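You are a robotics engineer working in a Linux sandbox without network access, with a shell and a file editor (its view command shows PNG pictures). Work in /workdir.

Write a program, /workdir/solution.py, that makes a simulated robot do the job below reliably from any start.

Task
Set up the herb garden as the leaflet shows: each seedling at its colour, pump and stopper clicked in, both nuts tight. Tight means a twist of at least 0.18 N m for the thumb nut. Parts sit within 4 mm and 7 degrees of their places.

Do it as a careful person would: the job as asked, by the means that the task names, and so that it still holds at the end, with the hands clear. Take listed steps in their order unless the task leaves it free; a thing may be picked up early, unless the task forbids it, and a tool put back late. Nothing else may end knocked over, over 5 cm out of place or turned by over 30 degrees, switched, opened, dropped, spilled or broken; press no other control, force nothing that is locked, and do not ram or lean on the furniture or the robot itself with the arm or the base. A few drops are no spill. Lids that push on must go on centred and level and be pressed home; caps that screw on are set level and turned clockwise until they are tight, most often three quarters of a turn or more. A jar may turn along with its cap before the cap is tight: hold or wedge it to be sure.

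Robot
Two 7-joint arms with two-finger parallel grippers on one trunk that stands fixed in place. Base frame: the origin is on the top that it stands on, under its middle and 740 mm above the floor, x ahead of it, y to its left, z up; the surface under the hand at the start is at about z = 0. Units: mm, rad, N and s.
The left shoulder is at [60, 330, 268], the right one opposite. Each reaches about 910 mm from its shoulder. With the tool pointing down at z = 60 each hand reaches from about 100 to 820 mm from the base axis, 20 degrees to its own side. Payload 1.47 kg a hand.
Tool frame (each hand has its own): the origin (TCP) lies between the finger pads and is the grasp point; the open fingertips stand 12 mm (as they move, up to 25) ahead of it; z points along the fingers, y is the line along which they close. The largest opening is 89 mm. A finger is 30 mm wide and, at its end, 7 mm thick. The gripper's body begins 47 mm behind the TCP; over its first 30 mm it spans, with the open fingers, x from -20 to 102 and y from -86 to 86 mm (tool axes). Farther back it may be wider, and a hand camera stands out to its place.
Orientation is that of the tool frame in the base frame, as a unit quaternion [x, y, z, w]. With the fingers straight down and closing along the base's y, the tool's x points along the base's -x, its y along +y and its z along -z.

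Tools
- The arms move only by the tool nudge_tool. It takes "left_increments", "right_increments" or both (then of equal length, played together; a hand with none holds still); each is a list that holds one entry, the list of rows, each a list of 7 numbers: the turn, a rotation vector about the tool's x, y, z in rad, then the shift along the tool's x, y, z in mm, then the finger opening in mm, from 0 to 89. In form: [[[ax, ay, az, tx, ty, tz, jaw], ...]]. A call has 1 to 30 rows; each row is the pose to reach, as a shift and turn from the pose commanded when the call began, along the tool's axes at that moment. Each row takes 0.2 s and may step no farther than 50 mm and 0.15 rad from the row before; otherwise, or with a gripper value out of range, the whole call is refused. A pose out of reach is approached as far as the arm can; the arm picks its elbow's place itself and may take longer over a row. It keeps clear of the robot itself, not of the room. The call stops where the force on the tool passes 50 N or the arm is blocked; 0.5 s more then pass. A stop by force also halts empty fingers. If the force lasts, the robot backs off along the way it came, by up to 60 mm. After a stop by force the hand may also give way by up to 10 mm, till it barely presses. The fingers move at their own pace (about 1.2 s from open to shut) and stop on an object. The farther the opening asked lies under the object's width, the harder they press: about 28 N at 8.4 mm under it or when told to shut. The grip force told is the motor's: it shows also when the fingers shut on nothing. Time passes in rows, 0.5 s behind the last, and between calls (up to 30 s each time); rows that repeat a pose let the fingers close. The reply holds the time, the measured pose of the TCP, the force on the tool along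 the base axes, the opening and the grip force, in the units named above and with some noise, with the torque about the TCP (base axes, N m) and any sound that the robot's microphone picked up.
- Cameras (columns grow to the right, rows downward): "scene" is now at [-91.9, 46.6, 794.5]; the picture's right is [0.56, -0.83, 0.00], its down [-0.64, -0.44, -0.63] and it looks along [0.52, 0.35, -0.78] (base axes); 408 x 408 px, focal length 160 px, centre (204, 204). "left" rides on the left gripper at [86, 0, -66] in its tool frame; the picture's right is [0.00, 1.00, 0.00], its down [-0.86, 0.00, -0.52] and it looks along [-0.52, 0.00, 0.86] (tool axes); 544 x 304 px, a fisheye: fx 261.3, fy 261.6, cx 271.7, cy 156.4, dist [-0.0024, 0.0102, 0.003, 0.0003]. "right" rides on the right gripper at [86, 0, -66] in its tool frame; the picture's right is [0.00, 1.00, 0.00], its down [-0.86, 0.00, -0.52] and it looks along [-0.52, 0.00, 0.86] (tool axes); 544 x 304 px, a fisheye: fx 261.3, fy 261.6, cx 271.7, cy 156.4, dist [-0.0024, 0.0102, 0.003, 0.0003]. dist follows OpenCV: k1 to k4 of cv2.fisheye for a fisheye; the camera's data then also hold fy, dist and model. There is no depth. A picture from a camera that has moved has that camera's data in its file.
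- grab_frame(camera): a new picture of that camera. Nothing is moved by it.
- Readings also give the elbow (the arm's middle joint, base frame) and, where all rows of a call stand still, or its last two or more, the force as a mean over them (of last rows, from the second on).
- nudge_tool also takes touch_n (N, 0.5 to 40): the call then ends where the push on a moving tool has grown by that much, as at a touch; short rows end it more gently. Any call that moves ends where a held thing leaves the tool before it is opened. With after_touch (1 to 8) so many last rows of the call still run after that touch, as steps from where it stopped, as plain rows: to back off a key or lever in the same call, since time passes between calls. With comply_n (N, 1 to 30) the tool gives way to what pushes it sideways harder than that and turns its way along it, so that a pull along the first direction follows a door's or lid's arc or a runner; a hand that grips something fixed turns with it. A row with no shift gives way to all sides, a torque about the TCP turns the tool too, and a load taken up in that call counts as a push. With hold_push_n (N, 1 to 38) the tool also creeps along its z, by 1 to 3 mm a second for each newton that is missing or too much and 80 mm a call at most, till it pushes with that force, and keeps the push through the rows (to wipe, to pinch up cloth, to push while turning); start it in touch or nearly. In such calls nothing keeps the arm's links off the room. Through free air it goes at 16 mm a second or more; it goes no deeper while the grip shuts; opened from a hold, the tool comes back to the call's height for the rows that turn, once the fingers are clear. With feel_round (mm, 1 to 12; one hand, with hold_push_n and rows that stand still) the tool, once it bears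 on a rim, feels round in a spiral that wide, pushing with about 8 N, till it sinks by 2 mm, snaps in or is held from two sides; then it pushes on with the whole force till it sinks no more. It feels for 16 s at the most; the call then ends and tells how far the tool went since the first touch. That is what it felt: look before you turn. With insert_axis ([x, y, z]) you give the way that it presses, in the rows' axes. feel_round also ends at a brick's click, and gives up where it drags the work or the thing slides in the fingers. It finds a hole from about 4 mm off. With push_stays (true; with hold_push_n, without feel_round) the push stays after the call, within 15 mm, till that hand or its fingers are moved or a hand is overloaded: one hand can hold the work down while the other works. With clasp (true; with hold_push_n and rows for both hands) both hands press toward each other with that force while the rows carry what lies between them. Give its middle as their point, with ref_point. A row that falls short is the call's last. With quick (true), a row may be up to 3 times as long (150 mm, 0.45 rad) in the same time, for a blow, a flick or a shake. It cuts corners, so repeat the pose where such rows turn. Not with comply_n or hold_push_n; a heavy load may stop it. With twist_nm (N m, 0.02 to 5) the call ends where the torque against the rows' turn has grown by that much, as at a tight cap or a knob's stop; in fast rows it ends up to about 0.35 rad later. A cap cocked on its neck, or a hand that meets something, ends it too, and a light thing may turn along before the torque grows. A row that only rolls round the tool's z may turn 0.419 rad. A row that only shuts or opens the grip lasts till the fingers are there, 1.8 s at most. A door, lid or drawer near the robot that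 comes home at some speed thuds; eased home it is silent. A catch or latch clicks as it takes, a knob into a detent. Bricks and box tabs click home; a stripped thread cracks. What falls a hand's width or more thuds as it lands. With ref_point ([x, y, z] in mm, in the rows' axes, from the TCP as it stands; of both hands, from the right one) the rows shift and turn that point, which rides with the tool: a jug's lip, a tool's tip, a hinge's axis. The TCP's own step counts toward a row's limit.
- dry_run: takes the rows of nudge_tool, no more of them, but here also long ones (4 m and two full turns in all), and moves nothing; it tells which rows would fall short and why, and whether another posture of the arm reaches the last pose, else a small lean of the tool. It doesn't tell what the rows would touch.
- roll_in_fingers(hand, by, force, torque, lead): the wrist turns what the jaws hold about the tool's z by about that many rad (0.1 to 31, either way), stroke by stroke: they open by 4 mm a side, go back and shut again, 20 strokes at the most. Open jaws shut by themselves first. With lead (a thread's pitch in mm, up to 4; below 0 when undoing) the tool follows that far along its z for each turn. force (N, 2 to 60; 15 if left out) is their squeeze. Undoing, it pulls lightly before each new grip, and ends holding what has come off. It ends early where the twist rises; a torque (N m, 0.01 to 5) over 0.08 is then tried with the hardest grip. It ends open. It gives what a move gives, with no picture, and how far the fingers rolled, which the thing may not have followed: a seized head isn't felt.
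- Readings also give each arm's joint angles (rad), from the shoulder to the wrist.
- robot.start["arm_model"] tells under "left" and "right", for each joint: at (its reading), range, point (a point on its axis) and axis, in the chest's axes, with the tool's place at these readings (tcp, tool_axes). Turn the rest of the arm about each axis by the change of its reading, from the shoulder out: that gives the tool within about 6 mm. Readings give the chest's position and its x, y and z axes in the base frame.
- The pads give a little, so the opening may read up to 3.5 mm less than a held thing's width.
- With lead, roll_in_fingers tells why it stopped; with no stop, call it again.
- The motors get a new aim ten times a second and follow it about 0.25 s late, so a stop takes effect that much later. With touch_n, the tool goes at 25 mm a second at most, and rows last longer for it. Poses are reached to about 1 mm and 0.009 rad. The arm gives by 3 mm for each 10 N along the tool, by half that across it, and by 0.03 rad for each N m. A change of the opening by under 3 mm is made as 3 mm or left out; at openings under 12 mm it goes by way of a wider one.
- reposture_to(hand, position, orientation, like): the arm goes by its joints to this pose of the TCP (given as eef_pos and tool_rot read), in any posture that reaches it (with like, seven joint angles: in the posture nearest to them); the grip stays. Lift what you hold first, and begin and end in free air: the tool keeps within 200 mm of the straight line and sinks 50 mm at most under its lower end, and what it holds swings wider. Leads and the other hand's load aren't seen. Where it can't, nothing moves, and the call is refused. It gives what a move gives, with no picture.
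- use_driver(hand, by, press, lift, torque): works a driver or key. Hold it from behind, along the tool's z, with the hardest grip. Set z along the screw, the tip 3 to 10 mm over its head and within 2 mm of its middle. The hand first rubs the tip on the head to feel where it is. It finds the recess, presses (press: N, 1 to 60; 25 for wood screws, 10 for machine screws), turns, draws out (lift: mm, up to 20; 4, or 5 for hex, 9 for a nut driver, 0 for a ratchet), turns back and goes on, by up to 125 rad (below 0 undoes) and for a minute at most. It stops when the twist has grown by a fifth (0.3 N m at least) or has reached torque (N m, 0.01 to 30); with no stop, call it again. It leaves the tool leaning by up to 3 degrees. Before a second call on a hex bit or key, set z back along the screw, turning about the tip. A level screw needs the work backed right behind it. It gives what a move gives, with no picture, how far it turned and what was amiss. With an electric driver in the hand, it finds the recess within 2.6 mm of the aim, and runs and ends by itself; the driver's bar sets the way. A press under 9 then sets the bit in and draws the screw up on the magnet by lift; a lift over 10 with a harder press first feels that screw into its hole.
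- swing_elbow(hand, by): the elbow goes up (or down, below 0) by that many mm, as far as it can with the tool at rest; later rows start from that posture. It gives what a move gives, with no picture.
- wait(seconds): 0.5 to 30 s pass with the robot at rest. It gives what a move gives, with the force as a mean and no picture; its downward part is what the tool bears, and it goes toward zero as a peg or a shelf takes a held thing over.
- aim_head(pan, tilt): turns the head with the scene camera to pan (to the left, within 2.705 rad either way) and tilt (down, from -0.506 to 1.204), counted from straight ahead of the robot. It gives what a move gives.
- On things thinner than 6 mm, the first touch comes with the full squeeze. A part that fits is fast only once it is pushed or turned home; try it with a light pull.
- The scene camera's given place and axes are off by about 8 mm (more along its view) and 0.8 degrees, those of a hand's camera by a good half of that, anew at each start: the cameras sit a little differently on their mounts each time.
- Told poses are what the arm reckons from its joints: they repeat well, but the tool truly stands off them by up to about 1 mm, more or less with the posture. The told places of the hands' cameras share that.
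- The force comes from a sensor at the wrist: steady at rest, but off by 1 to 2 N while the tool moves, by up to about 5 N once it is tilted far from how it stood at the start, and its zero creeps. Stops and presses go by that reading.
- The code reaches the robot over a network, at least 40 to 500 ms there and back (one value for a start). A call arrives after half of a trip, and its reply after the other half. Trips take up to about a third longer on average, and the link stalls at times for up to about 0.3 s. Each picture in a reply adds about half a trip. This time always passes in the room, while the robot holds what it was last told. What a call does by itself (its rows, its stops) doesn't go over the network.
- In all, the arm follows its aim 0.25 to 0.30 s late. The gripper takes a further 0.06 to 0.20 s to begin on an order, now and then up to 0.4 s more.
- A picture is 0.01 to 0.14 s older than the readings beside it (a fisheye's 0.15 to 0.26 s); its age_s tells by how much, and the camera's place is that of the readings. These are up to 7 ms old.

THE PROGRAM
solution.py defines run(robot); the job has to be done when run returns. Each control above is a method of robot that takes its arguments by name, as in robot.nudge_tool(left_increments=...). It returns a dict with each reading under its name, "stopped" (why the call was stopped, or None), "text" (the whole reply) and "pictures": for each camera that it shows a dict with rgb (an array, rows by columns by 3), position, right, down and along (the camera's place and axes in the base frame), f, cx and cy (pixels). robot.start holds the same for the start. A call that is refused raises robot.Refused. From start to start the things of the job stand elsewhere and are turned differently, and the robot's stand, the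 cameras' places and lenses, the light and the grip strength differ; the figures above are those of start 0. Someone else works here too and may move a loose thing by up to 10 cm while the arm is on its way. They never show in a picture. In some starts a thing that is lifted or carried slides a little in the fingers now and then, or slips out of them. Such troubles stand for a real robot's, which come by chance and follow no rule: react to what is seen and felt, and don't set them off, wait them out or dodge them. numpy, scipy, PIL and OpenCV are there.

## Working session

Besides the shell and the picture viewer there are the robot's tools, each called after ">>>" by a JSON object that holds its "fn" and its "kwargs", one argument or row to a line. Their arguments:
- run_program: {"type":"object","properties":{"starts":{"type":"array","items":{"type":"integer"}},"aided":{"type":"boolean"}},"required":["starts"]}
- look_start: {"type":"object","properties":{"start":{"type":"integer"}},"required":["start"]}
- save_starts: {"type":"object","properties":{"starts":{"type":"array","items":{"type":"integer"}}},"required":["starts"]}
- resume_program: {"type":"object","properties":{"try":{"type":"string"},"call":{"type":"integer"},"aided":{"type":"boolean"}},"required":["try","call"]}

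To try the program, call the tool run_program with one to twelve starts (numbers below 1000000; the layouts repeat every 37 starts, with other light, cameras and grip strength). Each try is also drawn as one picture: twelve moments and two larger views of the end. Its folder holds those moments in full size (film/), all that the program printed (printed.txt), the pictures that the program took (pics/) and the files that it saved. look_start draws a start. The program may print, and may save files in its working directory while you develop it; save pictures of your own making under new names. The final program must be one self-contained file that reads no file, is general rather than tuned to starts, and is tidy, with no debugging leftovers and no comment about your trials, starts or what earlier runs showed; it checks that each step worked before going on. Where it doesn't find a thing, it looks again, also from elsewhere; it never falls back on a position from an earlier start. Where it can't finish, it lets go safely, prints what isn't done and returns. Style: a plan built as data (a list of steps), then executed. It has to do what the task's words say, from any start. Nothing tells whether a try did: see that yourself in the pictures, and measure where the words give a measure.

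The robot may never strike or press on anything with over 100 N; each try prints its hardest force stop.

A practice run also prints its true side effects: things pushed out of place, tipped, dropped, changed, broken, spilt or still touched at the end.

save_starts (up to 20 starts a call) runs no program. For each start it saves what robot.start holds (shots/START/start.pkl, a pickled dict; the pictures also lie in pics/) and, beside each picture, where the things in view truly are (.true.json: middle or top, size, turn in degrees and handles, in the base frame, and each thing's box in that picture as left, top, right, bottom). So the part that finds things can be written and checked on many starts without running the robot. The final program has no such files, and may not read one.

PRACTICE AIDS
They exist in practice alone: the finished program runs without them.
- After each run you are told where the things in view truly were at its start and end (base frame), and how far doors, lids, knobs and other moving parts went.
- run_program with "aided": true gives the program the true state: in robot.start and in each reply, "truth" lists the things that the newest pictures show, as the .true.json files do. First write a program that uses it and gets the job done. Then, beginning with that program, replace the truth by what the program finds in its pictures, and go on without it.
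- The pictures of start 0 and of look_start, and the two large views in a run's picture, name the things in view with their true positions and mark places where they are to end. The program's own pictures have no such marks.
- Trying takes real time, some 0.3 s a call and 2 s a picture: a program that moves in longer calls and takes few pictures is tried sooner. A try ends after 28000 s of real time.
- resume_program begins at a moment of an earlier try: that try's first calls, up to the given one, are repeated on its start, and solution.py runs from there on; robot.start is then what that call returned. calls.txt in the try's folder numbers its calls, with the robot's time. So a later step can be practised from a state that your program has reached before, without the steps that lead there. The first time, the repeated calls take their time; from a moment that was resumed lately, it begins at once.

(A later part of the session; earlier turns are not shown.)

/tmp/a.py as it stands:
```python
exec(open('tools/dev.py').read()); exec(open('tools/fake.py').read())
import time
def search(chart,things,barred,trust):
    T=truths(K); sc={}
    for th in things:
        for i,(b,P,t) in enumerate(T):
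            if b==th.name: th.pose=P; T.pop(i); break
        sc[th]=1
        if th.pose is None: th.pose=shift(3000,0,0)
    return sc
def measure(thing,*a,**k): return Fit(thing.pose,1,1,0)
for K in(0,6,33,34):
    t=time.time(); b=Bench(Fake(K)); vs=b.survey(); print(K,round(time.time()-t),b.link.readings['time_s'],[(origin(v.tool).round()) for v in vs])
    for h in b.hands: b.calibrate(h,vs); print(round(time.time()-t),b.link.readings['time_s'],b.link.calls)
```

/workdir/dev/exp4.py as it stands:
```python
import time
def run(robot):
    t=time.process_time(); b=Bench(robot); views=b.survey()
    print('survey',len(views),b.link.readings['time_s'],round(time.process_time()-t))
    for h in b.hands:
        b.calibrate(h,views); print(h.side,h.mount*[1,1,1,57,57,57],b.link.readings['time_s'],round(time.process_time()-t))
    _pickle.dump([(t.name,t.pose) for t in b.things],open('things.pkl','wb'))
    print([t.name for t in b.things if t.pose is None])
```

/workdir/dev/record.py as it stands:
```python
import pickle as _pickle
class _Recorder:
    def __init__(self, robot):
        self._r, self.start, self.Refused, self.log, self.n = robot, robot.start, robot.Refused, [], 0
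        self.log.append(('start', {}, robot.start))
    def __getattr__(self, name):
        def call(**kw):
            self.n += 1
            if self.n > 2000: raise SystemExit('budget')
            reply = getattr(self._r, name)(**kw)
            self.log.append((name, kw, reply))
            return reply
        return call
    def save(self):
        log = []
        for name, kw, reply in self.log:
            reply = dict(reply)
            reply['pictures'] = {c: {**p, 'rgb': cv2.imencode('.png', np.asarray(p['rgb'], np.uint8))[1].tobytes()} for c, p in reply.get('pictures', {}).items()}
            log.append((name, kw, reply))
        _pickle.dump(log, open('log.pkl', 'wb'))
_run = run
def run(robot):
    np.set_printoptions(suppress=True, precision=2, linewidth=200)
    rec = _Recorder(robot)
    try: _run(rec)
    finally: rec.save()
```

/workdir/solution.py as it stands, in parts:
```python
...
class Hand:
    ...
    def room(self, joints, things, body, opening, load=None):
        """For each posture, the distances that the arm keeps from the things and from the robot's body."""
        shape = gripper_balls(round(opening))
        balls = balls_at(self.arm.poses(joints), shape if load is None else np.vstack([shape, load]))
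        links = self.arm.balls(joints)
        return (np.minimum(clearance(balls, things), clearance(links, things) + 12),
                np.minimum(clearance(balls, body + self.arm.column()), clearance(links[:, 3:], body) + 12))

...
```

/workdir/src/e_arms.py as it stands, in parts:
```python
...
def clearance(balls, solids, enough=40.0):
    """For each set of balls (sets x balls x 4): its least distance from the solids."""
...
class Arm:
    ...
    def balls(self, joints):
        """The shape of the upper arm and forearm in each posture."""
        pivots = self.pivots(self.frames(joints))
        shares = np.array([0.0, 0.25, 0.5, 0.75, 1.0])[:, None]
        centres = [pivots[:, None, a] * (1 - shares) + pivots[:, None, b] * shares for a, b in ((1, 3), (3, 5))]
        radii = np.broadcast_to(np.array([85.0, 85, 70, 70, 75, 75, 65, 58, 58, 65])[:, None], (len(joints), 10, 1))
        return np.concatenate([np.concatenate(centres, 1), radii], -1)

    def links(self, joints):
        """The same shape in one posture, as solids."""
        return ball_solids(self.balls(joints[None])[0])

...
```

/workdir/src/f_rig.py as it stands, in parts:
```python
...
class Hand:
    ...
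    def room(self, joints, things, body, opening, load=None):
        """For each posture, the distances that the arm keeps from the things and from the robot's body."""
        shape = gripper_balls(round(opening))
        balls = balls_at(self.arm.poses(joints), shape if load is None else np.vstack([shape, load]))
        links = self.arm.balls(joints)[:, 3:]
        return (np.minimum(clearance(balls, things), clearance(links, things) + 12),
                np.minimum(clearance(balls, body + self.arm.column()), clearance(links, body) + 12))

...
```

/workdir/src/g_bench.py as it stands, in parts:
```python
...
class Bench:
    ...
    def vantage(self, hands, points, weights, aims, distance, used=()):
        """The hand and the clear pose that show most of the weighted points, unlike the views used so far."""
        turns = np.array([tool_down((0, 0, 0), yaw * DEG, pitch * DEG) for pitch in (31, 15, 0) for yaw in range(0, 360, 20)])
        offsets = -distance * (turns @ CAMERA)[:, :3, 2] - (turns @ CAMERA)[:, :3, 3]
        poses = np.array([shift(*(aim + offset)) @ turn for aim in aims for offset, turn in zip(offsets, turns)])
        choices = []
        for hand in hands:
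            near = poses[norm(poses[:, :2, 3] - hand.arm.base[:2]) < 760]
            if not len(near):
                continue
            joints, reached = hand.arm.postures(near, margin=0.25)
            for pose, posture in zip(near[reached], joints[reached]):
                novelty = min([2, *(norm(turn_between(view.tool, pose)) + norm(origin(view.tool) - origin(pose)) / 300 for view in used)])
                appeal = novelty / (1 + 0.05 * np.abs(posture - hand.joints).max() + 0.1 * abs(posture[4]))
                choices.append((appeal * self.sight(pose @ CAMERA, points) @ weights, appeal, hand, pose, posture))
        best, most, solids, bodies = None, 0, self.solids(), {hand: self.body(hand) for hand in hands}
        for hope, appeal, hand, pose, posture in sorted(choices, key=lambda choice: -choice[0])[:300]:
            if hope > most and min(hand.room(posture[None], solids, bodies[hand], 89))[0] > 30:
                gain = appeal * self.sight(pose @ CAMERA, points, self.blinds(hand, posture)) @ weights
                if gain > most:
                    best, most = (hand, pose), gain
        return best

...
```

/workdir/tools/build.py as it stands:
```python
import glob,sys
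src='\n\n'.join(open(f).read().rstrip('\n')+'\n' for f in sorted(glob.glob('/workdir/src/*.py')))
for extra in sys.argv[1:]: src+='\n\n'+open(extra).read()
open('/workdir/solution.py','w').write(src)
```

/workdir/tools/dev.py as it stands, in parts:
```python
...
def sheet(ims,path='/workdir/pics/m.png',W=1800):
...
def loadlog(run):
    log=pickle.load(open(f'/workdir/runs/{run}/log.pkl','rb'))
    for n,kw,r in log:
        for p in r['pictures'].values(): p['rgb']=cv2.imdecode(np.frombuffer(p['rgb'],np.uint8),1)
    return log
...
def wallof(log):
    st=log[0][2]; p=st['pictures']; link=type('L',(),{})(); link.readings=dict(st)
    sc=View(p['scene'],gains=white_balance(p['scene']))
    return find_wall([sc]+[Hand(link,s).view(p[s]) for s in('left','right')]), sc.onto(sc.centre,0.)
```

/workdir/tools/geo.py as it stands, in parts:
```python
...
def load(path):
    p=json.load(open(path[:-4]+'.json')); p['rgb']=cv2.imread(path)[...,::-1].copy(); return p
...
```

```bash
cd /workdir && python3 - <<'E'
s=open('src/f_rig.py').read()
s=s.replace("links = self.arm.balls(joints)\n","links = self.arm.balls(joints)[:, 3:]\n").replace("clearance(links[:, 3:], body)","clearance(links, body)")
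open('src/f_rig.py','w').write(s)
E
timeout 500 python3 /tmp/a.py
```

```text
0 4 64.6 [array([126., 870., 319.]), array([ 236., -208.,  319.]), array([404., 749., 379.]), array([ 494., -114.,  319.]), array([-198.,  911.,  319.]), array([522., 538., 319.])]
5 84.8 35
6 108.4 46
6 5 67.2 [array([ 287., -336.,  379.]), array([173.,  91., 379.]), array([ 542., -682.,  319.]), array([-208.,  140.,  319.]), array([ 622., -231.,  379.]), array([341., 140., 319.])]
6 100.8 38
6 131.8 50
33 4 63.0 [array([ 299., -482.,  319.]), array([-255.,  150.,  319.]), array([ 560., -491.,  319.]), array([294., 150., 319.]), array([ 595., -191.,  379.]), array([ 688., -418.,  319.])]
5 93.2 37
5 120.2 49
34 5 80.4 [array([528., -18., 319.]), array([-301., -169.,  319.]), array([448., 759., 319.]), array([ 249., -169.,  319.]), array([552., 261., 379.]), array([-432.,   79.,  319.])]
6 101.2 36
6 123.6 46
```

```bash
cd /workdir && sed -i 's/for pitch in (31, 15, 0) for yaw/for pitch in (-31, -15, 0) for yaw/' src/g_bench.py && timeout 500 python3 /tmp/a.py && python3 tools/build.py dev/exp4.py dev/record.py
```

```text
0 4 80.8 [array([436., 694., 379.]), array([424., 180., 379.]), array([-109.,  625.,  379.]), array([424., -55., 379.]), array([409., 838., 379.]), array([ 389., -279.,  379.])]
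5 102.0 36
6 102.0 36
6 5 61.8 [array([ 287., -336.,  379.]), array([173.,  91., 379.]), array([ 558., -592.,  379.]), array([-105.,  202.,  379.]), array([ 622., -231.,  379.]), array([250., 140., 379.])]
5 78.2 32
6 105.0 43
33 4 67.6 [array([ 385., -450.,  379.]), array([203., 150., 379.]), array([ 589., -568.,  379.]), array([-163.,  150.,  379.]), array([617., -68., 413.]), array([-120., -236.,  379.])]
5 106.2 41
6 136.0 53
34 5 77.6 [array([208., 220., 379.]), array([-198., -231.,  379.]), array([561., 530., 379.]), array([ 146., -106.,  379.]), array([608., 350., 413.]), array([-334.,  -91.,  413.])]
5 112.0 44
6 135.6 55
```

>>> {"fn": "run_program", "kwargs": {
  "starts": [37,43,70,71,57,60,51,64]
}}

```text
start 37: the program ran to its end; ended at 290 s after 87 calls; force stops 0; side effects: none; picture: runs/014_start37/film.png
truly, at the start (base frame, mm): herb garden tank middle [161.0, 575.0, 35.0], turned 91.0 degrees; planting deck middle [344.0, 875.0, 26.0], turned 2.0 degrees; net basket middle [349.0, 465.0, 26.0], turned -6.0 degrees; basil seedling middle [352.0, 145.0, 47.0], turned -90.0 degrees; net basket middle [124.0, 225.0, 26.0], turned -143.0 degrees; thyme seedling middle [213.0, 67.0, 43.0], turned -91.0 degrees; net basket middle [631.0, 183.0, 26.0], turned 172.0 degrees; mint seedling middle [489.0, 77.0, 43.0], turned -167.0 degrees; net basket middle [377.0, 267.0, 26.0], turned -20.0 degrees; sage seedling middle [406.0, 14.0, 43.0], turned 127.0 degrees; lamp post middle [206.0, 983.0, 115.0], turned -55.0 degrees; lamp post middle [258.0, 1020.0, 115.0], turned -55.0 degrees; grow lamp middle [424.0, 597.0, 22.0], turned -92.0 degrees; water pump middle [248.0, 273.0, 17.0], turned -116.0 degrees; thumb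 nut middle [404.0, 367.0, 10.0], turned 96.0 degrees; thumb nut middle [459.0, 290.0, 10.0], turned -168.0 degrees
truly, at the end (base frame, mm): herb garden tank middle [161.0, 575.0, 35.0], turned 91.0 degrees; planting deck middle [344.0, 875.0, 26.0], turned 2.0 degrees; net basket middle [349.0, 465.0, 26.0], turned -6.0 degrees; basil seedling middle [352.0, 145.0, 47.0], turned -90.0 degrees; net basket middle [124.0, 225.0, 26.0], turned -143.0 degrees; thyme seedling middle [213.0, 67.0, 43.0], turned -91.0 degrees; net basket middle [631.0, 183.0, 26.0], turned 172.0 degrees; mint seedling middle [489.0, 77.0, 43.0], turned -167.0 degrees; net basket middle [377.0, 267.0, 26.0], turned -20.0 degrees; sage seedling middle [406.0, 14.0, 43.0], turned 127.0 degrees; lamp post middle [206.0, 983.0, 115.0], turned -55.0 degrees; lamp post middle [258.0, 1020.0, 115.0], turned -55.0 degrees; grow lamp middle [424.0, 597.0, 22.0], turned -92.0 degrees; water pump middle [248.0, 273.0, 17.0], turned -116.0 degrees; thumb nut middle [404.0, 367.0, 10.0], turned 96.0 degrees; thumb nut middle [459.0, 290.0, 10.0], turned -168.0 degrees
survey 16 253.7 66
left [ 2.48 -0.84  3.53  0.34  0.08 -0.18] 289.7 68
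right [0. 0. 0. 0. 0. 0.] 289.7 70
[]

start 43: the program crashed; ended at 63 s after 20 calls; force stops 0; side effects: none; picture: runs/014_start43/film.png
truly, at the start (base frame, mm): herb garden tank middle [272.0, -234.0, 35.0], turned -53.0 degrees; planting deck middle [216.0, 80.0, 26.0], turned 46.0 degrees; net basket middle [469.0, -474.0, 26.0], turned 144.0 degrees; basil seedling middle [776.0, -487.0, 43.0], turned -115.0 degrees; net basket middle [486.0, -577.0, 26.0], turned -95.0 degrees; thyme seedling middle [636.0, -503.0, 47.0], turned -45.0 degrees; net basket middle [670.0, -574.0, 26.0], turned -162.0 degrees; mint seedling middle [847.0, -376.0, 43.0], turned -109.0 degrees; net basket middle [576.0, -352.0, 26.0], turned -71.0 degrees; sage seedling middle [674.0, -465.0, 47.0], turned -45.0 degrees; lamp post middle [138.0, 146.0, 115.0], turned -49.0 degrees; lamp post middle [186.0, 188.0, 115.0], turned -49.0 degrees; grow lamp middle [486.0, -71.0, 22.0], turned -47.0 degrees; water pump middle [519.0, -387.0, 17.0], turned 130.0 degrees; thumb nut middle [636.0, -289.0, 10.0], turned -104.0 degrees; thumb nut middle [673.0, -230.0, 10.0], turned 63.0 degrees
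truly, at the end (base frame, mm): herb garden tank middle [272.0, -234.0, 35.0], turned -53.0 degrees; planting deck middle [216.0, 80.0, 26.0], turned 46.0 degrees; net basket middle [469.0, -474.0, 26.0], turned 144.0 degrees; basil seedling middle [776.0, -487.0, 43.0], turned -115.0 degrees; net basket middle [486.0, -577.0, 26.0], turned -95.0 degrees; thyme seedling middle [636.0, -503.0, 47.0], turned -45.0 degrees; net basket middle [670.0, -574.0, 26.0], turned -162.0 degrees; mint seedling middle [847.0, -376.0, 43.0], turned -109.0 degrees; net basket middle [576.0, -352.0, 26.0], turned -71.0 degrees; sage seedling middle [674.0, -465.0, 47.0], turned -45.0 degrees; lamp post middle [138.0, 146.0, 115.0], turned -49.0 degrees; lamp post middle [186.0, 188.0, 115.0], turned -49.0 degrees; grow lamp middle [486.0, -71.0, 22.0], turned -47.0 degrees; water pump middle [519.0, -387.0, 17.0], turned 130.0 degrees; thumb nut middle [636.0, -289.0, 10.0], turned -104.0 degrees; thumb nut middle [673.0, -230.0, 10.0], turned 63.0 degrees
Traceback (most recent call last):
  File "solution.py", line 1300, in run
    try: _run(rec)
         ~~~~^^^^^
  File "solution.py", line 1268, in run
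    t=time.process_time(); b=Bench(robot); views=b.survey()
                                                 ~~~~~~~~^^
  File "solution.py", line 1234, in survey
    self.travel(hand, pose)
    ~~~~~~~~~~~^^^^^^^^^^^^
  File "solution.py", line 1162, in travel
    self.park(self.other(hand))
    ~~~~~~~~~^^^^^^^^^^^^^^^^^^
  File "solution.py", line 1158, in park
    hand.follow(hand.route(self.parking[hand], self.solids(), self.body(hand, parked=False)))
    ~~~~~~~~~~~^^^^^^^^^^^^^^^^^^^^^^^^^^^^^^^^^^^^^^^^^^^^^^^^^^^^^^^^^^^^^^^^^^^^^^^^^^^^^^
  File "solution.py", line 1000, in follow
    raise Trouble(reply["stopped"])
<run_path>.Trouble: stopped in row 10 (left hand): the arm was blocked (upper arm on something outside); the commanded pose is now the measured one

start 70: the program crashed; ended at 59 s after 19 calls; force stops 0; side effects: pressed on window wall with the arm or base; picture: runs/014_start70/film.png
truly, at the start (base frame, mm): herb garden tank middle [283.0, -191.0, 35.0], turned -176.0 degrees; planting deck middle [216.0, 74.0, 26.0], turned 45.0 degrees; net basket middle [560.0, -470.0, 26.0], turned 114.0 degrees; basil seedling middle [689.0, -351.0, 43.0], turned 106.0 degrees; net basket middle [776.0, -153.0, 26.0], turned 85.0 degrees; thyme seedling middle [445.0, -537.0, 43.0], turned -95.0 degrees; net basket middle [378.0, -434.0, 26.0], turned 30.0 degrees; mint seedling middle [804.0, -484.0, 43.0], turned 128.0 degrees; net basket middle [450.0, -341.0, 26.0], turned 51.0 degrees; sage seedling middle [749.0, -552.0, 43.0], turned -70.0 degrees; lamp post middle [136.0, 165.0, 115.0], turned -61.0 degrees; lamp post middle [192.0, 197.0, 115.0], turned -61.0 degrees; grow lamp middle [480.0, -26.0, 22.0],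 turned -42.0 degrees; water pump middle [509.0, -411.0, 17.0], turned -60.0 degrees; thumb nut middle [644.0, -171.0, 10.0], turned -43.0 degrees; thumb nut middle [658.0, -247.0, 10.0], turned -147.0 degrees
truly, at the end (base frame, mm): herb garden tank middle [283.0, -191.0, 35.0], turned -176.0 degrees; planting deck middle [216.0, 74.0, 26.0], turned 45.0 degrees; net basket middle [560.0, -470.0, 26.0], turned 114.0 degrees; basil seedling middle [689.0, -351.0, 43.0], turned 106.0 degrees; net basket middle [776.0, -153.0, 26.0], turned 85.0 degrees; thyme seedling middle [445.0, -537.0, 43.0], turned -95.0 degrees; net basket middle [378.0, -434.0, 26.0], turned 30.0 degrees; mint seedling middle [804.0, -484.0, 43.0], turned 128.0 degrees; net basket middle [450.0, -341.0, 26.0], turned 51.0 degrees; sage seedling middle [749.0, -552.0, 43.0], turned -70.0 degrees; lamp post middle [136.0, 165.0, 115.0], turned -61.0 degrees; lamp post middle [192.0, 197.0, 115.0], turned -61.0 degrees; grow lamp middle [480.0, -26.0, 22.0], turned -42.0 degrees; water pump middle [509.0, -411.0, 17.0], turned -60.0 degrees; thumb nut middle [644.0, -171.0, 10.0], turned -43.0 degrees; thumb nut middle [658.0, -247.0, 10.0], turned -147.0 degrees
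Traceback (most recent call last):
  File "solution.py", line 1300, in run
    try: _run(rec)
         ~~~~^^^^^
  File "solution.py", line 1268, in run
    t=time.process_time(); b=Bench(robot); views=b.survey()
                                                 ~~~~~~~~^^
  File "solution.py", line 1234, in survey
    self.travel(hand, pose)
    ~~~~~~~~~~~^^^^^^^^^^^^
  File "solution.py", line 1162, in travel
    self.park(self.other(hand))
    ~~~~~~~~~^^^^^^^^^^^^^^^^^^
  File "solution.py", line 1158, in park
    hand.follow(hand.route(self.parking[hand], self.solids(), self.body(hand, parked=False)))
    ~~~~~~~~~~~^^^^^^^^^^^^^^^^^^^^^^^^^^^^^^^^^^^^^^^^^^^^^^^^^^^^^^^^^^^^^^^^^^^^^^^^^^^^^^
  File "solution.py", line 1000, in follow
    raise Trouble(reply["stopped"])
<run_path>.Trouble: stopped in row 10 (left hand): the arm was blocked (upper arm on something outside); the commanded pose is now the measured one

start 71: the program ran to its end; ended at 215 s after 74 calls; force stops 0; side effects: none; picture: runs/014_start71/film.png
truly, at the start (base frame, mm): herb garden tank middle [392.0, 347.0, 35.0], turned -52.0 degrees; planting deck middle [620.0, 368.0, 26.0], turned -53.0 degrees; net basket middle [334.0, -232.0, 26.0], turned -35.0 degrees; basil seedling middle [161.0, -264.0, 43.0], turned 142.0 degrees; net basket middle [289.0, 233.0, 26.0], turned 102.0 degrees; thyme seedling middle [-15.0, 141.0, 43.0], turned 94.0 degrees; net basket middle [261.0, 69.0, 26.0], turned 158.0 degrees; mint seedling middle [216.0, -195.0, 47.0], turned -129.0 degrees; net basket middle [-58.0, -113.0, 26.0], turned -109.0 degrees; sage seedling middle [61.0, -221.0, 43.0], turned -28.0 degrees; lamp post middle [649.0, 554.0, 115.0], turned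 -125.0 degrees; lamp post middle [702.0, 518.0, 115.0], turned -125.0 degrees; grow lamp middle [419.0, 26.0, 22.0], turned -128.0 degrees; water pump middle [146.0, 86.0, 17.0], turned 51.0 degrees; thumb nut middle [249.0, -32.0, 10.0], turned -61.0 degrees; thumb nut middle [260.0, -118.0, 10.0], turned -33.0 degrees
truly, at the end (base frame, mm): herb garden tank middle [392.0, 347.0, 35.0], turned -52.0 degrees; planting deck middle [620.0, 368.0, 26.0], turned -53.0 degrees; net basket middle [334.0, -232.0, 26.0], turned -35.0 degrees; basil seedling middle [161.0, -264.0, 43.0], turned 142.0 degrees; net basket middle [289.0, 233.0, 26.0], turned 102.0 degrees; thyme seedling middle [-15.0, 141.0, 43.0], turned 94.0 degrees; net basket middle [261.0, 69.0, 26.0], turned 158.0 degrees; mint seedling middle [216.0, -195.0, 47.0], turned -129.0 degrees; net basket middle [-58.0, -113.0, 26.0], turned -109.0 degrees; sage seedling middle [61.0, -221.0, 43.0], turned -28.0 degrees; lamp post middle [649.0, 554.0, 115.0], turned -125.0 degrees; lamp post middle [702.0, 518.0, 115.0], turned -125.0 degrees; grow lamp middle [419.0, 26.0, 22.0], turned -128.0 degrees; water pump middle [146.0, 86.0, 17.0], turned 51.0 degrees; thumb nut middle [249.0, -32.0, 10.0], turned -61.0 degrees; thumb nut middle [260.0, -118.0, 10.0], turned -33.0 degrees
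survey 9 138.7 28
left [ 2.1   1.75  6.6   0.06 -0.12  0.26] 181.9 30
right [ 0.06  1.51 -4.11 -0.21  0.08  0.19] 214.5 31
[]

start 57: the program ran to its end; ended at 274 s after 82 calls; force stops 0; side effects: none; picture: runs/014_start57/film.png
truly, at the start (base frame, mm): herb garden tank middle [214.0, 145.0, 35.0], turned -91.0 degrees; planting deck middle [317.0, 446.0, 26.0], turned -3.0 degrees; net basket middle [449.0, -356.0, 26.0], turned -17.0 degrees; basil seedling middle [307.0, -307.0, 43.0], turned 75.0 degrees; net basket middle [450.0, -109.0, 26.0], turned 33.0 degrees; thyme seedling middle [141.0, -102.0, 43.0], turned -137.0 degrees; net basket middle [186.0, -339.0, 26.0], turned -81.0 degrees; mint seedling middle [521.0, -54.0, 43.0], turned -133.0 degrees; net basket middle [514.0, -277.0, 26.0], turned 163.0 degrees; sage seedling middle [267.0, -151.0, 43.0], turned 124.0 degrees; lamp post middle [249.0, 588.0, 115.0], turned -114.0 degrees; lamp post middle [307.0, 562.0, 115.0], turned -114.0 degrees; grow lamp middle [402.0, 158.0, 21.0], turned -95.0 degrees; water pump middle [203.0, -138.0, 23.0], turned -56.0 degrees; thumb nut middle [345.0, -152.0, 10.0], turned -55.0 degrees; thumb nut middle [524.0, -114.0, 10.0], turned 23.0 degrees
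truly, at the end (base frame, mm): herb garden tank middle [214.0, 145.0, 35.0], turned -91.0 degrees; planting deck middle [317.0, 446.0, 26.0], turned -3.0 degrees; net basket middle [449.0, -356.0, 26.0], turned -17.0 degrees; basil seedling middle [307.0, -307.0, 43.0], turned 75.0 degrees; net basket middle [450.0, -109.0, 26.0], turned 33.0 degrees; thyme seedling middle [141.0, -102.0, 43.0], turned -137.0 degrees; net basket middle [186.0, -339.0, 26.0], turned -81.0 degrees; mint seedling middle [521.0, -54.0, 43.0], turned -133.0 degrees; sage seedling middle [267.0, -151.0, 43.0], turned 124.0 degrees; lamp post middle [249.0, 588.0, 115.0], turned -114.0 degrees; lamp post middle [307.0, 562.0, 115.0], turned -114.0 degrees; grow lamp middle [402.0, 158.0, 21.0], turned -95.0 degrees; water pump middle [203.0, -138.0, 23.0], turned -56.0 degrees; thumb nut middle [345.0, -152.0, 10.0], turned -55.0 degrees; thumb nut middle [524.0, -114.0, 10.0], turned 23.0 degrees; filler stopper middle [293.0, -87.0, 13.0], turned -103.0 degrees
survey 12 172.7 47
left [-0.53 -2.16 -0.27  0.23  0.02  0.19] 224.7 49
right [-1.86 -0.81  4.7  -0.11  0.33  0.18] 273.0 50
[]

start 60: the program crashed; ended at 0 s after 0 calls; force stops 0; side effects: none; picture: runs/014_start60/film.png
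truly, at the start (base frame, mm): herb garden tank middle [130.0, 203.0, 35.0], turned 0.0 degrees; planting deck middle [285.0, 490.0, 25.0], turned 12.0 degrees; net basket middle [167.0, 62.0, 26.0], turned 0.0 degrees; basil seedling middle [352.0, -205.0, 47.0], turned -90.0 degrees; net basket middle [258.0, -134.0, 26.0], turned -104.0 degrees; thyme seedling middle [146.0, -237.0, 43.0], turned -88.0 degrees; net basket middle [536.0, -197.0, 26.0], turned 6.0 degrees; mint seedling middle [348.0, -340.0, 43.0], turned 25.0 degrees; net basket middle [415.0, -97.0, 26.0], turned 173.0 degrees; sage seedling middle [455.0, -262.0, 43.0], turned -179.0 degrees; lamp post middle [350.0, 655.0, 115.0], turned -124.0 degrees; lamp post middle [404.0, 620.0, 115.0], turned -124.0 degrees; grow lamp middle [439.0, 201.0, 19.0], turned 81.0 degrees; water pump middle [194.0, -103.0, 17.0], turned -95.0 degrees; thumb nut middle [472.0, -37.0, 10.0], turned -2.0 degrees; thumb nut middle [490.0, -90.0, 10.0], turned -148.0 degrees
truly, at the end (base frame, mm): herb garden tank middle [130.0, 203.0, 35.0], turned 0.0 degrees; planting deck middle [285.0, 490.0, 25.0], turned 12.0 degrees; net basket middle [167.0, 62.0, 26.0], turned 0.0 degrees; basil seedling middle [352.0, -205.0, 47.0], turned -90.0 degrees; net basket middle [258.0, -134.0, 26.0], turned -104.0 degrees; thyme seedling middle [146.0, -237.0, 43.0], turned -88.0 degrees; net basket middle [536.0, -197.0, 26.0], turned 6.0 degrees; mint seedling middle [348.0, -340.0, 43.0], turned 25.0 degrees; net basket middle [415.0, -97.0, 26.0], turned 173.0 degrees; sage seedling middle [455.0, -262.0, 43.0], turned -179.0 degrees; lamp post middle [350.0, 655.0, 115.0], turned -124.0 degrees; lamp post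 middle [404.0, 620.0, 115.0], turned -124.0 degrees; grow lamp middle [439.0, 201.0, 19.0], turned 81.0 degrees; water pump middle [194.0, -103.0, 17.0], turned -95.0 degrees; thumb nut middle [472.0, -37.0, 10.0], turned -2.0 degrees; thumb nut middle [490.0, -90.0, 10.0], turned -148.0 degrees
Traceback (most recent call last):
  File "solution.py", line 1300, in run
    try: _run(rec)
         ~~~~^^^^^
  File "solution.py", line 1268, in run
    t=time.process_time(); b=Bench(robot); views=b.survey()
                                                 ~~~~~~~~^^
  File "solution.py", line 1234, in survey
    self.travel(hand, pose)
    ~~~~~~~~~~~^^^^^^^^^^^^
  File "solution.py", line 1162, in travel
    self.park(self.other(hand))
    ~~~~~~~~~^^^^^^^^^^^^^^^^^^
  File "solution.py", line 1158, in park
    hand.follow(hand.route(self.parking[hand], self.solids(), self.body(hand, parked=False)))
                ~~~~~~~~~~^^^^^^^^^^^^^^^^^^^^^^^^^^^^^^^^^^^^^^^^^^^^^^^^^^^^^^^^^^^^^^^^^^
  File "solution.py", line 1073, in route
    raise Trouble(f"the {self.side} hand has no clear way to {origin(goal).round()}")
<run_path>.Trouble: the right hand has no clear way to [  60. -760.  470.]

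start 51: the program ran to its end; ended at 230 s after 64 calls; force stops 0; side effects: none; picture: runs/014_start51/film.png
truly, at the start (base frame, mm): herb garden tank middle [117.0, 629.0, 35.0], turned -156.0 degrees; planting deck middle [345.0, 846.0, 26.0], turned 1.0 degrees; net basket middle [97.0, 222.0, 26.0], turned 113.0 degrees; basil seedling middle [402.0, 70.0, 43.0], turned 156.0 degrees; net basket middle [435.0, 277.0, 26.0], turned -19.0 degrees; thyme seedling middle [103.0, 65.0, 43.0], turned 79.0 degrees; net basket middle [307.0, 448.0, 26.0], turned 109.0 degrees; mint seedling middle [484.0, 151.0, 43.0], turned -35.0 degrees; net basket middle [521.0, 248.0, 26.0], turned 56.0 degrees; sage seedling middle [295.0, 129.0, 43.0], turned -10.0 degrees; lamp post middle [233.0, 972.0, 115.0], turned -104.0 degrees; grow lamp middle [417.0, 586.0, 17.0], turned 103.0 degrees; water pump middle [283.0, 377.0, 17.0], turned 77.0 degrees; thumb nut middle [337.0, 356.0, 10.0], turned 177.0 degrees; thumb nut middle [508.0, 322.0, 10.0], turned 32.0 degrees; filler stopper middle [429.0, 343.0, 13.0], turned -81.0 degrees
truly, at the end (base frame, mm): herb garden tank middle [117.0, 629.0, 35.0], turned -156.0 degrees; planting deck middle [345.0, 846.0, 26.0], turned 1.0 degrees; net basket middle [97.0, 222.0, 26.0], turned 113.0 degrees; basil seedling middle [402.0, 70.0, 43.0], turned 156.0 degrees; net basket middle [435.0, 277.0, 26.0], turned -19.0 degrees; thyme seedling middle [103.0, 65.0, 43.0], turned 79.0 degrees; mint seedling middle [484.0, 151.0, 43.0], turned -35.0 degrees; net basket middle [521.0, 248.0, 26.0], turned 56.0 degrees; sage seedling middle [295.0, 129.0, 43.0], turned -10.0 degrees; lamp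 post middle [171.0, 987.0, 115.0], turned -104.0 degrees; grow lamp middle [417.0, 586.0, 17.0], turned 103.0 degrees; water pump middle [283.0, 377.0, 17.0], turned 77.0 degrees; thumb nut middle [337.0, 356.0, 10.0], turned 177.0 degrees; thumb nut middle [508.0, 322.0, 10.0], turned 32.0 degrees; filler stopper middle [429.0, 343.0, 13.0], turned -81.0 degrees
survey 12 185.6 44
left [ 0.2   0.22 12.22  0.28  0.19  0.03] 229.6 46
right [0. 0. 0. 0. 0. 0.] 229.6 47
[]

start 64: the program ran to its end; ended at 186 s after 63 calls; force stops 0; side effects: none; picture: runs/014_start64/film.png
truly, at the start (base frame, mm): herb garden tank middle [239.0, 395.0, 35.0], turned -90.0 degrees; planting deck middle [192.0, 663.0, 22.0], turned 175.0 degrees; net basket middle [207.0, -87.0, 26.0], turned -97.0 degrees; basil seedling middle [282.0, 66.0, 43.0], turned 125.0 degrees; net basket middle [533.0, 55.0, 26.0], turned 6.0 degrees; thyme seedling middle [233.0, 121.0, 43.0], turned -89.0 degrees; net basket middle [297.0, -77.0, 26.0], turned 172.0 degrees; mint seedling middle [353.0, 138.0, 43.0], turned 136.0 degrees; net basket middle [-7.0, 122.0, 26.0], turned -109.0 degrees; sage seedling middle [248.0, -5.0, 47.0], turned -90.0 degrees; lamp post middle [221.0, 823.0, 115.0], turned -102.0 degrees; lamp post middle [284.0, 810.0, 115.0], turned -102.0 degrees; grow lamp middle [413.0, 407.0, 22.0], turned -90.0 degrees; water pump middle [121.0, 206.0, 17.0], turned -97.0 degrees; thumb nut middle [295.0, 125.0, 10.0], turned -146.0 degrees; thumb nut middle [291.0, 179.0, 10.0], turned 86.0 degrees
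truly, at the end (base frame, mm): herb garden tank middle [239.0, 395.0, 35.0], turned -90.0 degrees; planting deck middle [192.0, 663.0, 22.0], turned 175.0 degrees; net basket middle [207.0, -87.0, 26.0], turned -97.0 degrees; basil seedling middle [282.0, 66.0, 43.0], turned 125.0 degrees; net basket middle [533.0, 55.0, 26.0], turned 6.0 degrees; thyme seedling middle [233.0, 121.0, 43.0], turned -89.0 degrees; net basket middle [297.0, -77.0, 26.0], turned 172.0 degrees; mint seedling middle [353.0, 138.0, 43.0], turned 136.0 degrees; net basket middle [-7.0, 122.0, 26.0], turned -109.0 degrees; sage seedling middle [248.0, -5.0, 47.0], turned -90.0 degrees; lamp post middle [221.0, 823.0, 115.0], turned -102.0 degrees; lamp post middle [284.0, 810.0, 115.0], turned -102.0 degrees; grow lamp middle [413.0, 407.0, 22.0], turned -90.0 degrees; water pump middle [121.0, 206.0, 17.0], turned -97.0 degrees; thumb nut middle [295.0, 125.0, 10.0], turned -146.0 degrees; thumb nut middle [291.0, 179.0, 10.0], turned 86.0 degrees
survey 9 115.3 27
left [ 1.62  1.76  1.57  0.08  0.33 -0.12] 151.0 29
right [ 4.56 -0.24 -6.93 -0.34  0.2  -0.05] 185.7 30
[]
```

```bash
cd /workdir && cat > /tmp/b.py <<'E'
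exec(open('tools/dev.py').read())
ims=[]
for k in(6,33,34,23):
    st=pickle.load(open(f'shots/{k}/start.pkl','rb')); print(k,st['left_eef_pos'],st['left_joint angles'],st['right_eef_pos'],st['head pan, tilt'])
    ims.append((255*(st['pictures']['scene']['rgb']/255)**.7).astype(np.uint8)[...,::-1])
for r in('014_start43','014_start70'):
    log=loadlog(r)
    for n,kw,rep in log[-6:]: print(n,list(kw),rep['left_eef_pos'],rep['left_joint angles'],rep['left_elbow'])
    print(wallof(log)[0][:2])
for k in(6,33):
    st=pickle.load(open(f'shots/{k}/start.pkl','rb')); ims.append((255*(st['pictures']['left']['rgb']/255)**.7).astype(np.uint8)[...,::-1])
sheet(ims,W=1640)
E
python3 /tmp/b.py
```

```text
6 [462.2, -19.8, 329.4] [0.59, 0.194, 0.145, 1.515, -0.028, 1.436, -2.407] [374.2, -531.4, 297.6] [-0.241, 1.014]
33 [462.4, -18.2, 293.4] [0.496, 0.188, 0.243, 1.627, -0.047, 1.332, -2.395] [398.1, -520.3, 365.7] [-0.155, 1.028]
34 [346.0, 183.1, 335.4] [0.888, -0.567, -0.304, 2.222, -0.162, 1.466, -2.494] [376.5, -106.6, 338.9] [0.152, 1.169]
23 [447.1, 119.2, 283.5] [0.77, -0.129, -0.257, 2.018, -0.035, 1.25, -2.615] [549.7, -330.2, 284.0] [0.29, 1.105]
nudge_tool ['left_increments'] [-356.4, 25.5, 381.1] [0.41, -0.712, 1.457, 1.365, 0.737, 1.799, -0.41] [-132.2, 356.9, 494.0]
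swing_elbow ['hand', 'by'] [-356.3, 25.8, 381.5] [0.033, -0.204, 2.363, 1.412, 0.148, 1.58, -0.033] [-37.2, 295.9, 547.1]
nudge_tool ['left_increments'] [-357.4, 26.0, 379.0] [0.037, -0.213, 2.36, 1.412, 0.148, 1.581, -0.033] [-39.9, 296.8, 546.9]Traceback (most recent call last):
  File "/tmp/b.py", line 8, in <module>
    for n,kw,rep in log[-6:]: print(n,list(kw),rep['left_eef_pos'],rep['left_joint angles'],rep['left_elbow'])
                                               ~~~^^^^^^^^^^^^^^^^
KeyError: 'left_eef_pos'
```

View /workdir/pics/m.png

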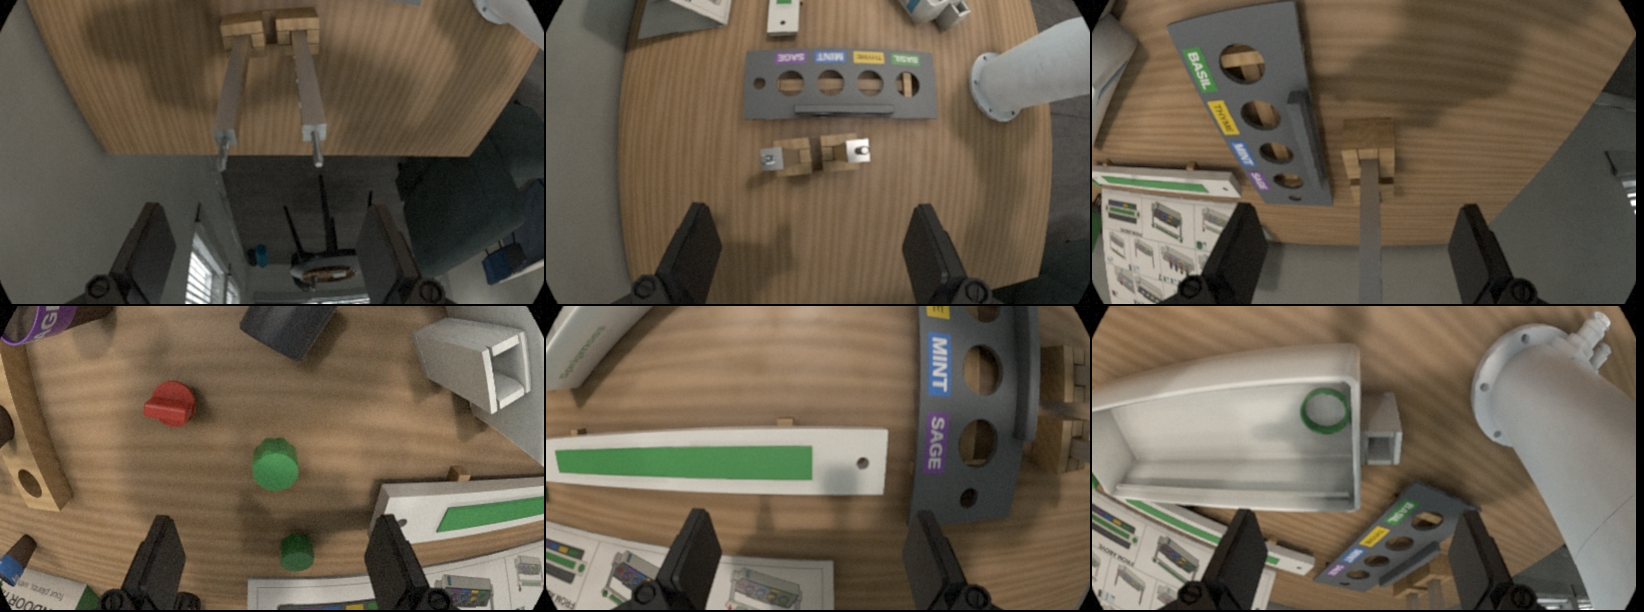

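```bash
cd /workdir && sed -i "s/for n,kw,rep in log\[-6:\]: print(n,list(kw),rep\['left_eef_pos'\]/for n,kw,rep in [x for x in log if 'left_elbow' in x[2]][-7:]: print(n,list(kw),rep['left_eef_pos']/" /tmp/b.py && python3 /tmp/b.py | tail -18
```

```text
nudge_tool ['right_increments'] [248.4, 198.2, 470.2] [0.323, -0.688, 0.138, 1.904, 0.091, 1.922, -0.152] [-80.9, 370.0, 527.1]
nudge_tool ['left_increments'] [-53.7, 178.4, 358.4] [1.122, -1.204, 0.429, 2.347, 0.419, 1.929, -0.742] [-71.0, 551.1, 418.0]
nudge_tool ['left_increments'] [-356.4, 25.5, 381.1] [0.41, -0.712, 1.457, 1.365, 0.737, 1.799, -0.41] [-132.2, 356.9, 494.0]
swing_elbow ['hand', 'by'] [-356.3, 25.8, 381.5] [0.033, -0.204, 2.363, 1.412, 0.148, 1.58, -0.033] [-37.2, 295.9, 547.1]
nudge_tool ['left_increments'] [-357.4, 26.0, 379.0] [0.037, -0.213, 2.36, 1.412, 0.148, 1.581, -0.033] [-39.9, 296.8, 546.9]
nudge_tool ['left_increments'] [50.9, 141.3, 408.9] [-0.056, 1.237, 2.719, 2.138, -0.478, 2.152, 1.009] [322.0, 322.8, 409.1]
nudge_tool ['left_increments'] [195.0, 197.1, 410.5] [-0.527, 1.374, 2.752, 2.091, -0.546, 2.335, 1.363] [310.0, 453.1, 373.0]
[[  0.72  -0.69   0.   427.42]
 [  0.69   0.72   0.   412.75]]
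nudge_tool ['right_increments'] [249.4, 198.1, 469.5] [0.216, -0.696, 0.187, 1.904, 0.126, 1.925, -0.211] [-86.9, 351.9, 526.1]
nudge_tool ['right_increments'] [249.4, 198.2, 469.5] [0.216, -0.698, 0.187, 1.904, 0.126, 1.925, -0.211] [-86.9, 351.9, 526.1]
nudge_tool ['left_increments'] [-51.6, 176.2, 359.0] [1.012, -1.236, 0.442, 2.337, 0.452, 1.967, -0.831] [-97.1, 540.0, 409.0]
nudge_tool ['left_increments'] [-349.4, 21.0, 379.5] [0.384, -0.826, 1.346, 1.368, 0.845, 1.869, -0.489] [-151.0, 360.0, 474.8]
swing_elbow ['hand', 'by'] [-349.3, 20.4, 379.7] [-0.061, -0.18, 2.471, 1.429, 0.106, 1.571, -0.019] [-30.0, 292.0, 549.0]
nudge_tool ['left_increments'] [43.4, 140.6, 409.1] [-0.12, 1.197, 2.721, 2.145, -0.454, 2.105, 0.93] [316.1, 339.0, 419.9]
nudge_tool ['left_increments'] [207.4, 211.6, 411.1] [-0.646, 1.367, 2.751, 2.091, -0.545, 2.327, 1.339] [292.9, 481.1, 375.1]
[[  0.72  -0.69   0.   428.74]
 [  0.69   0.72   0.   414.02]]
```

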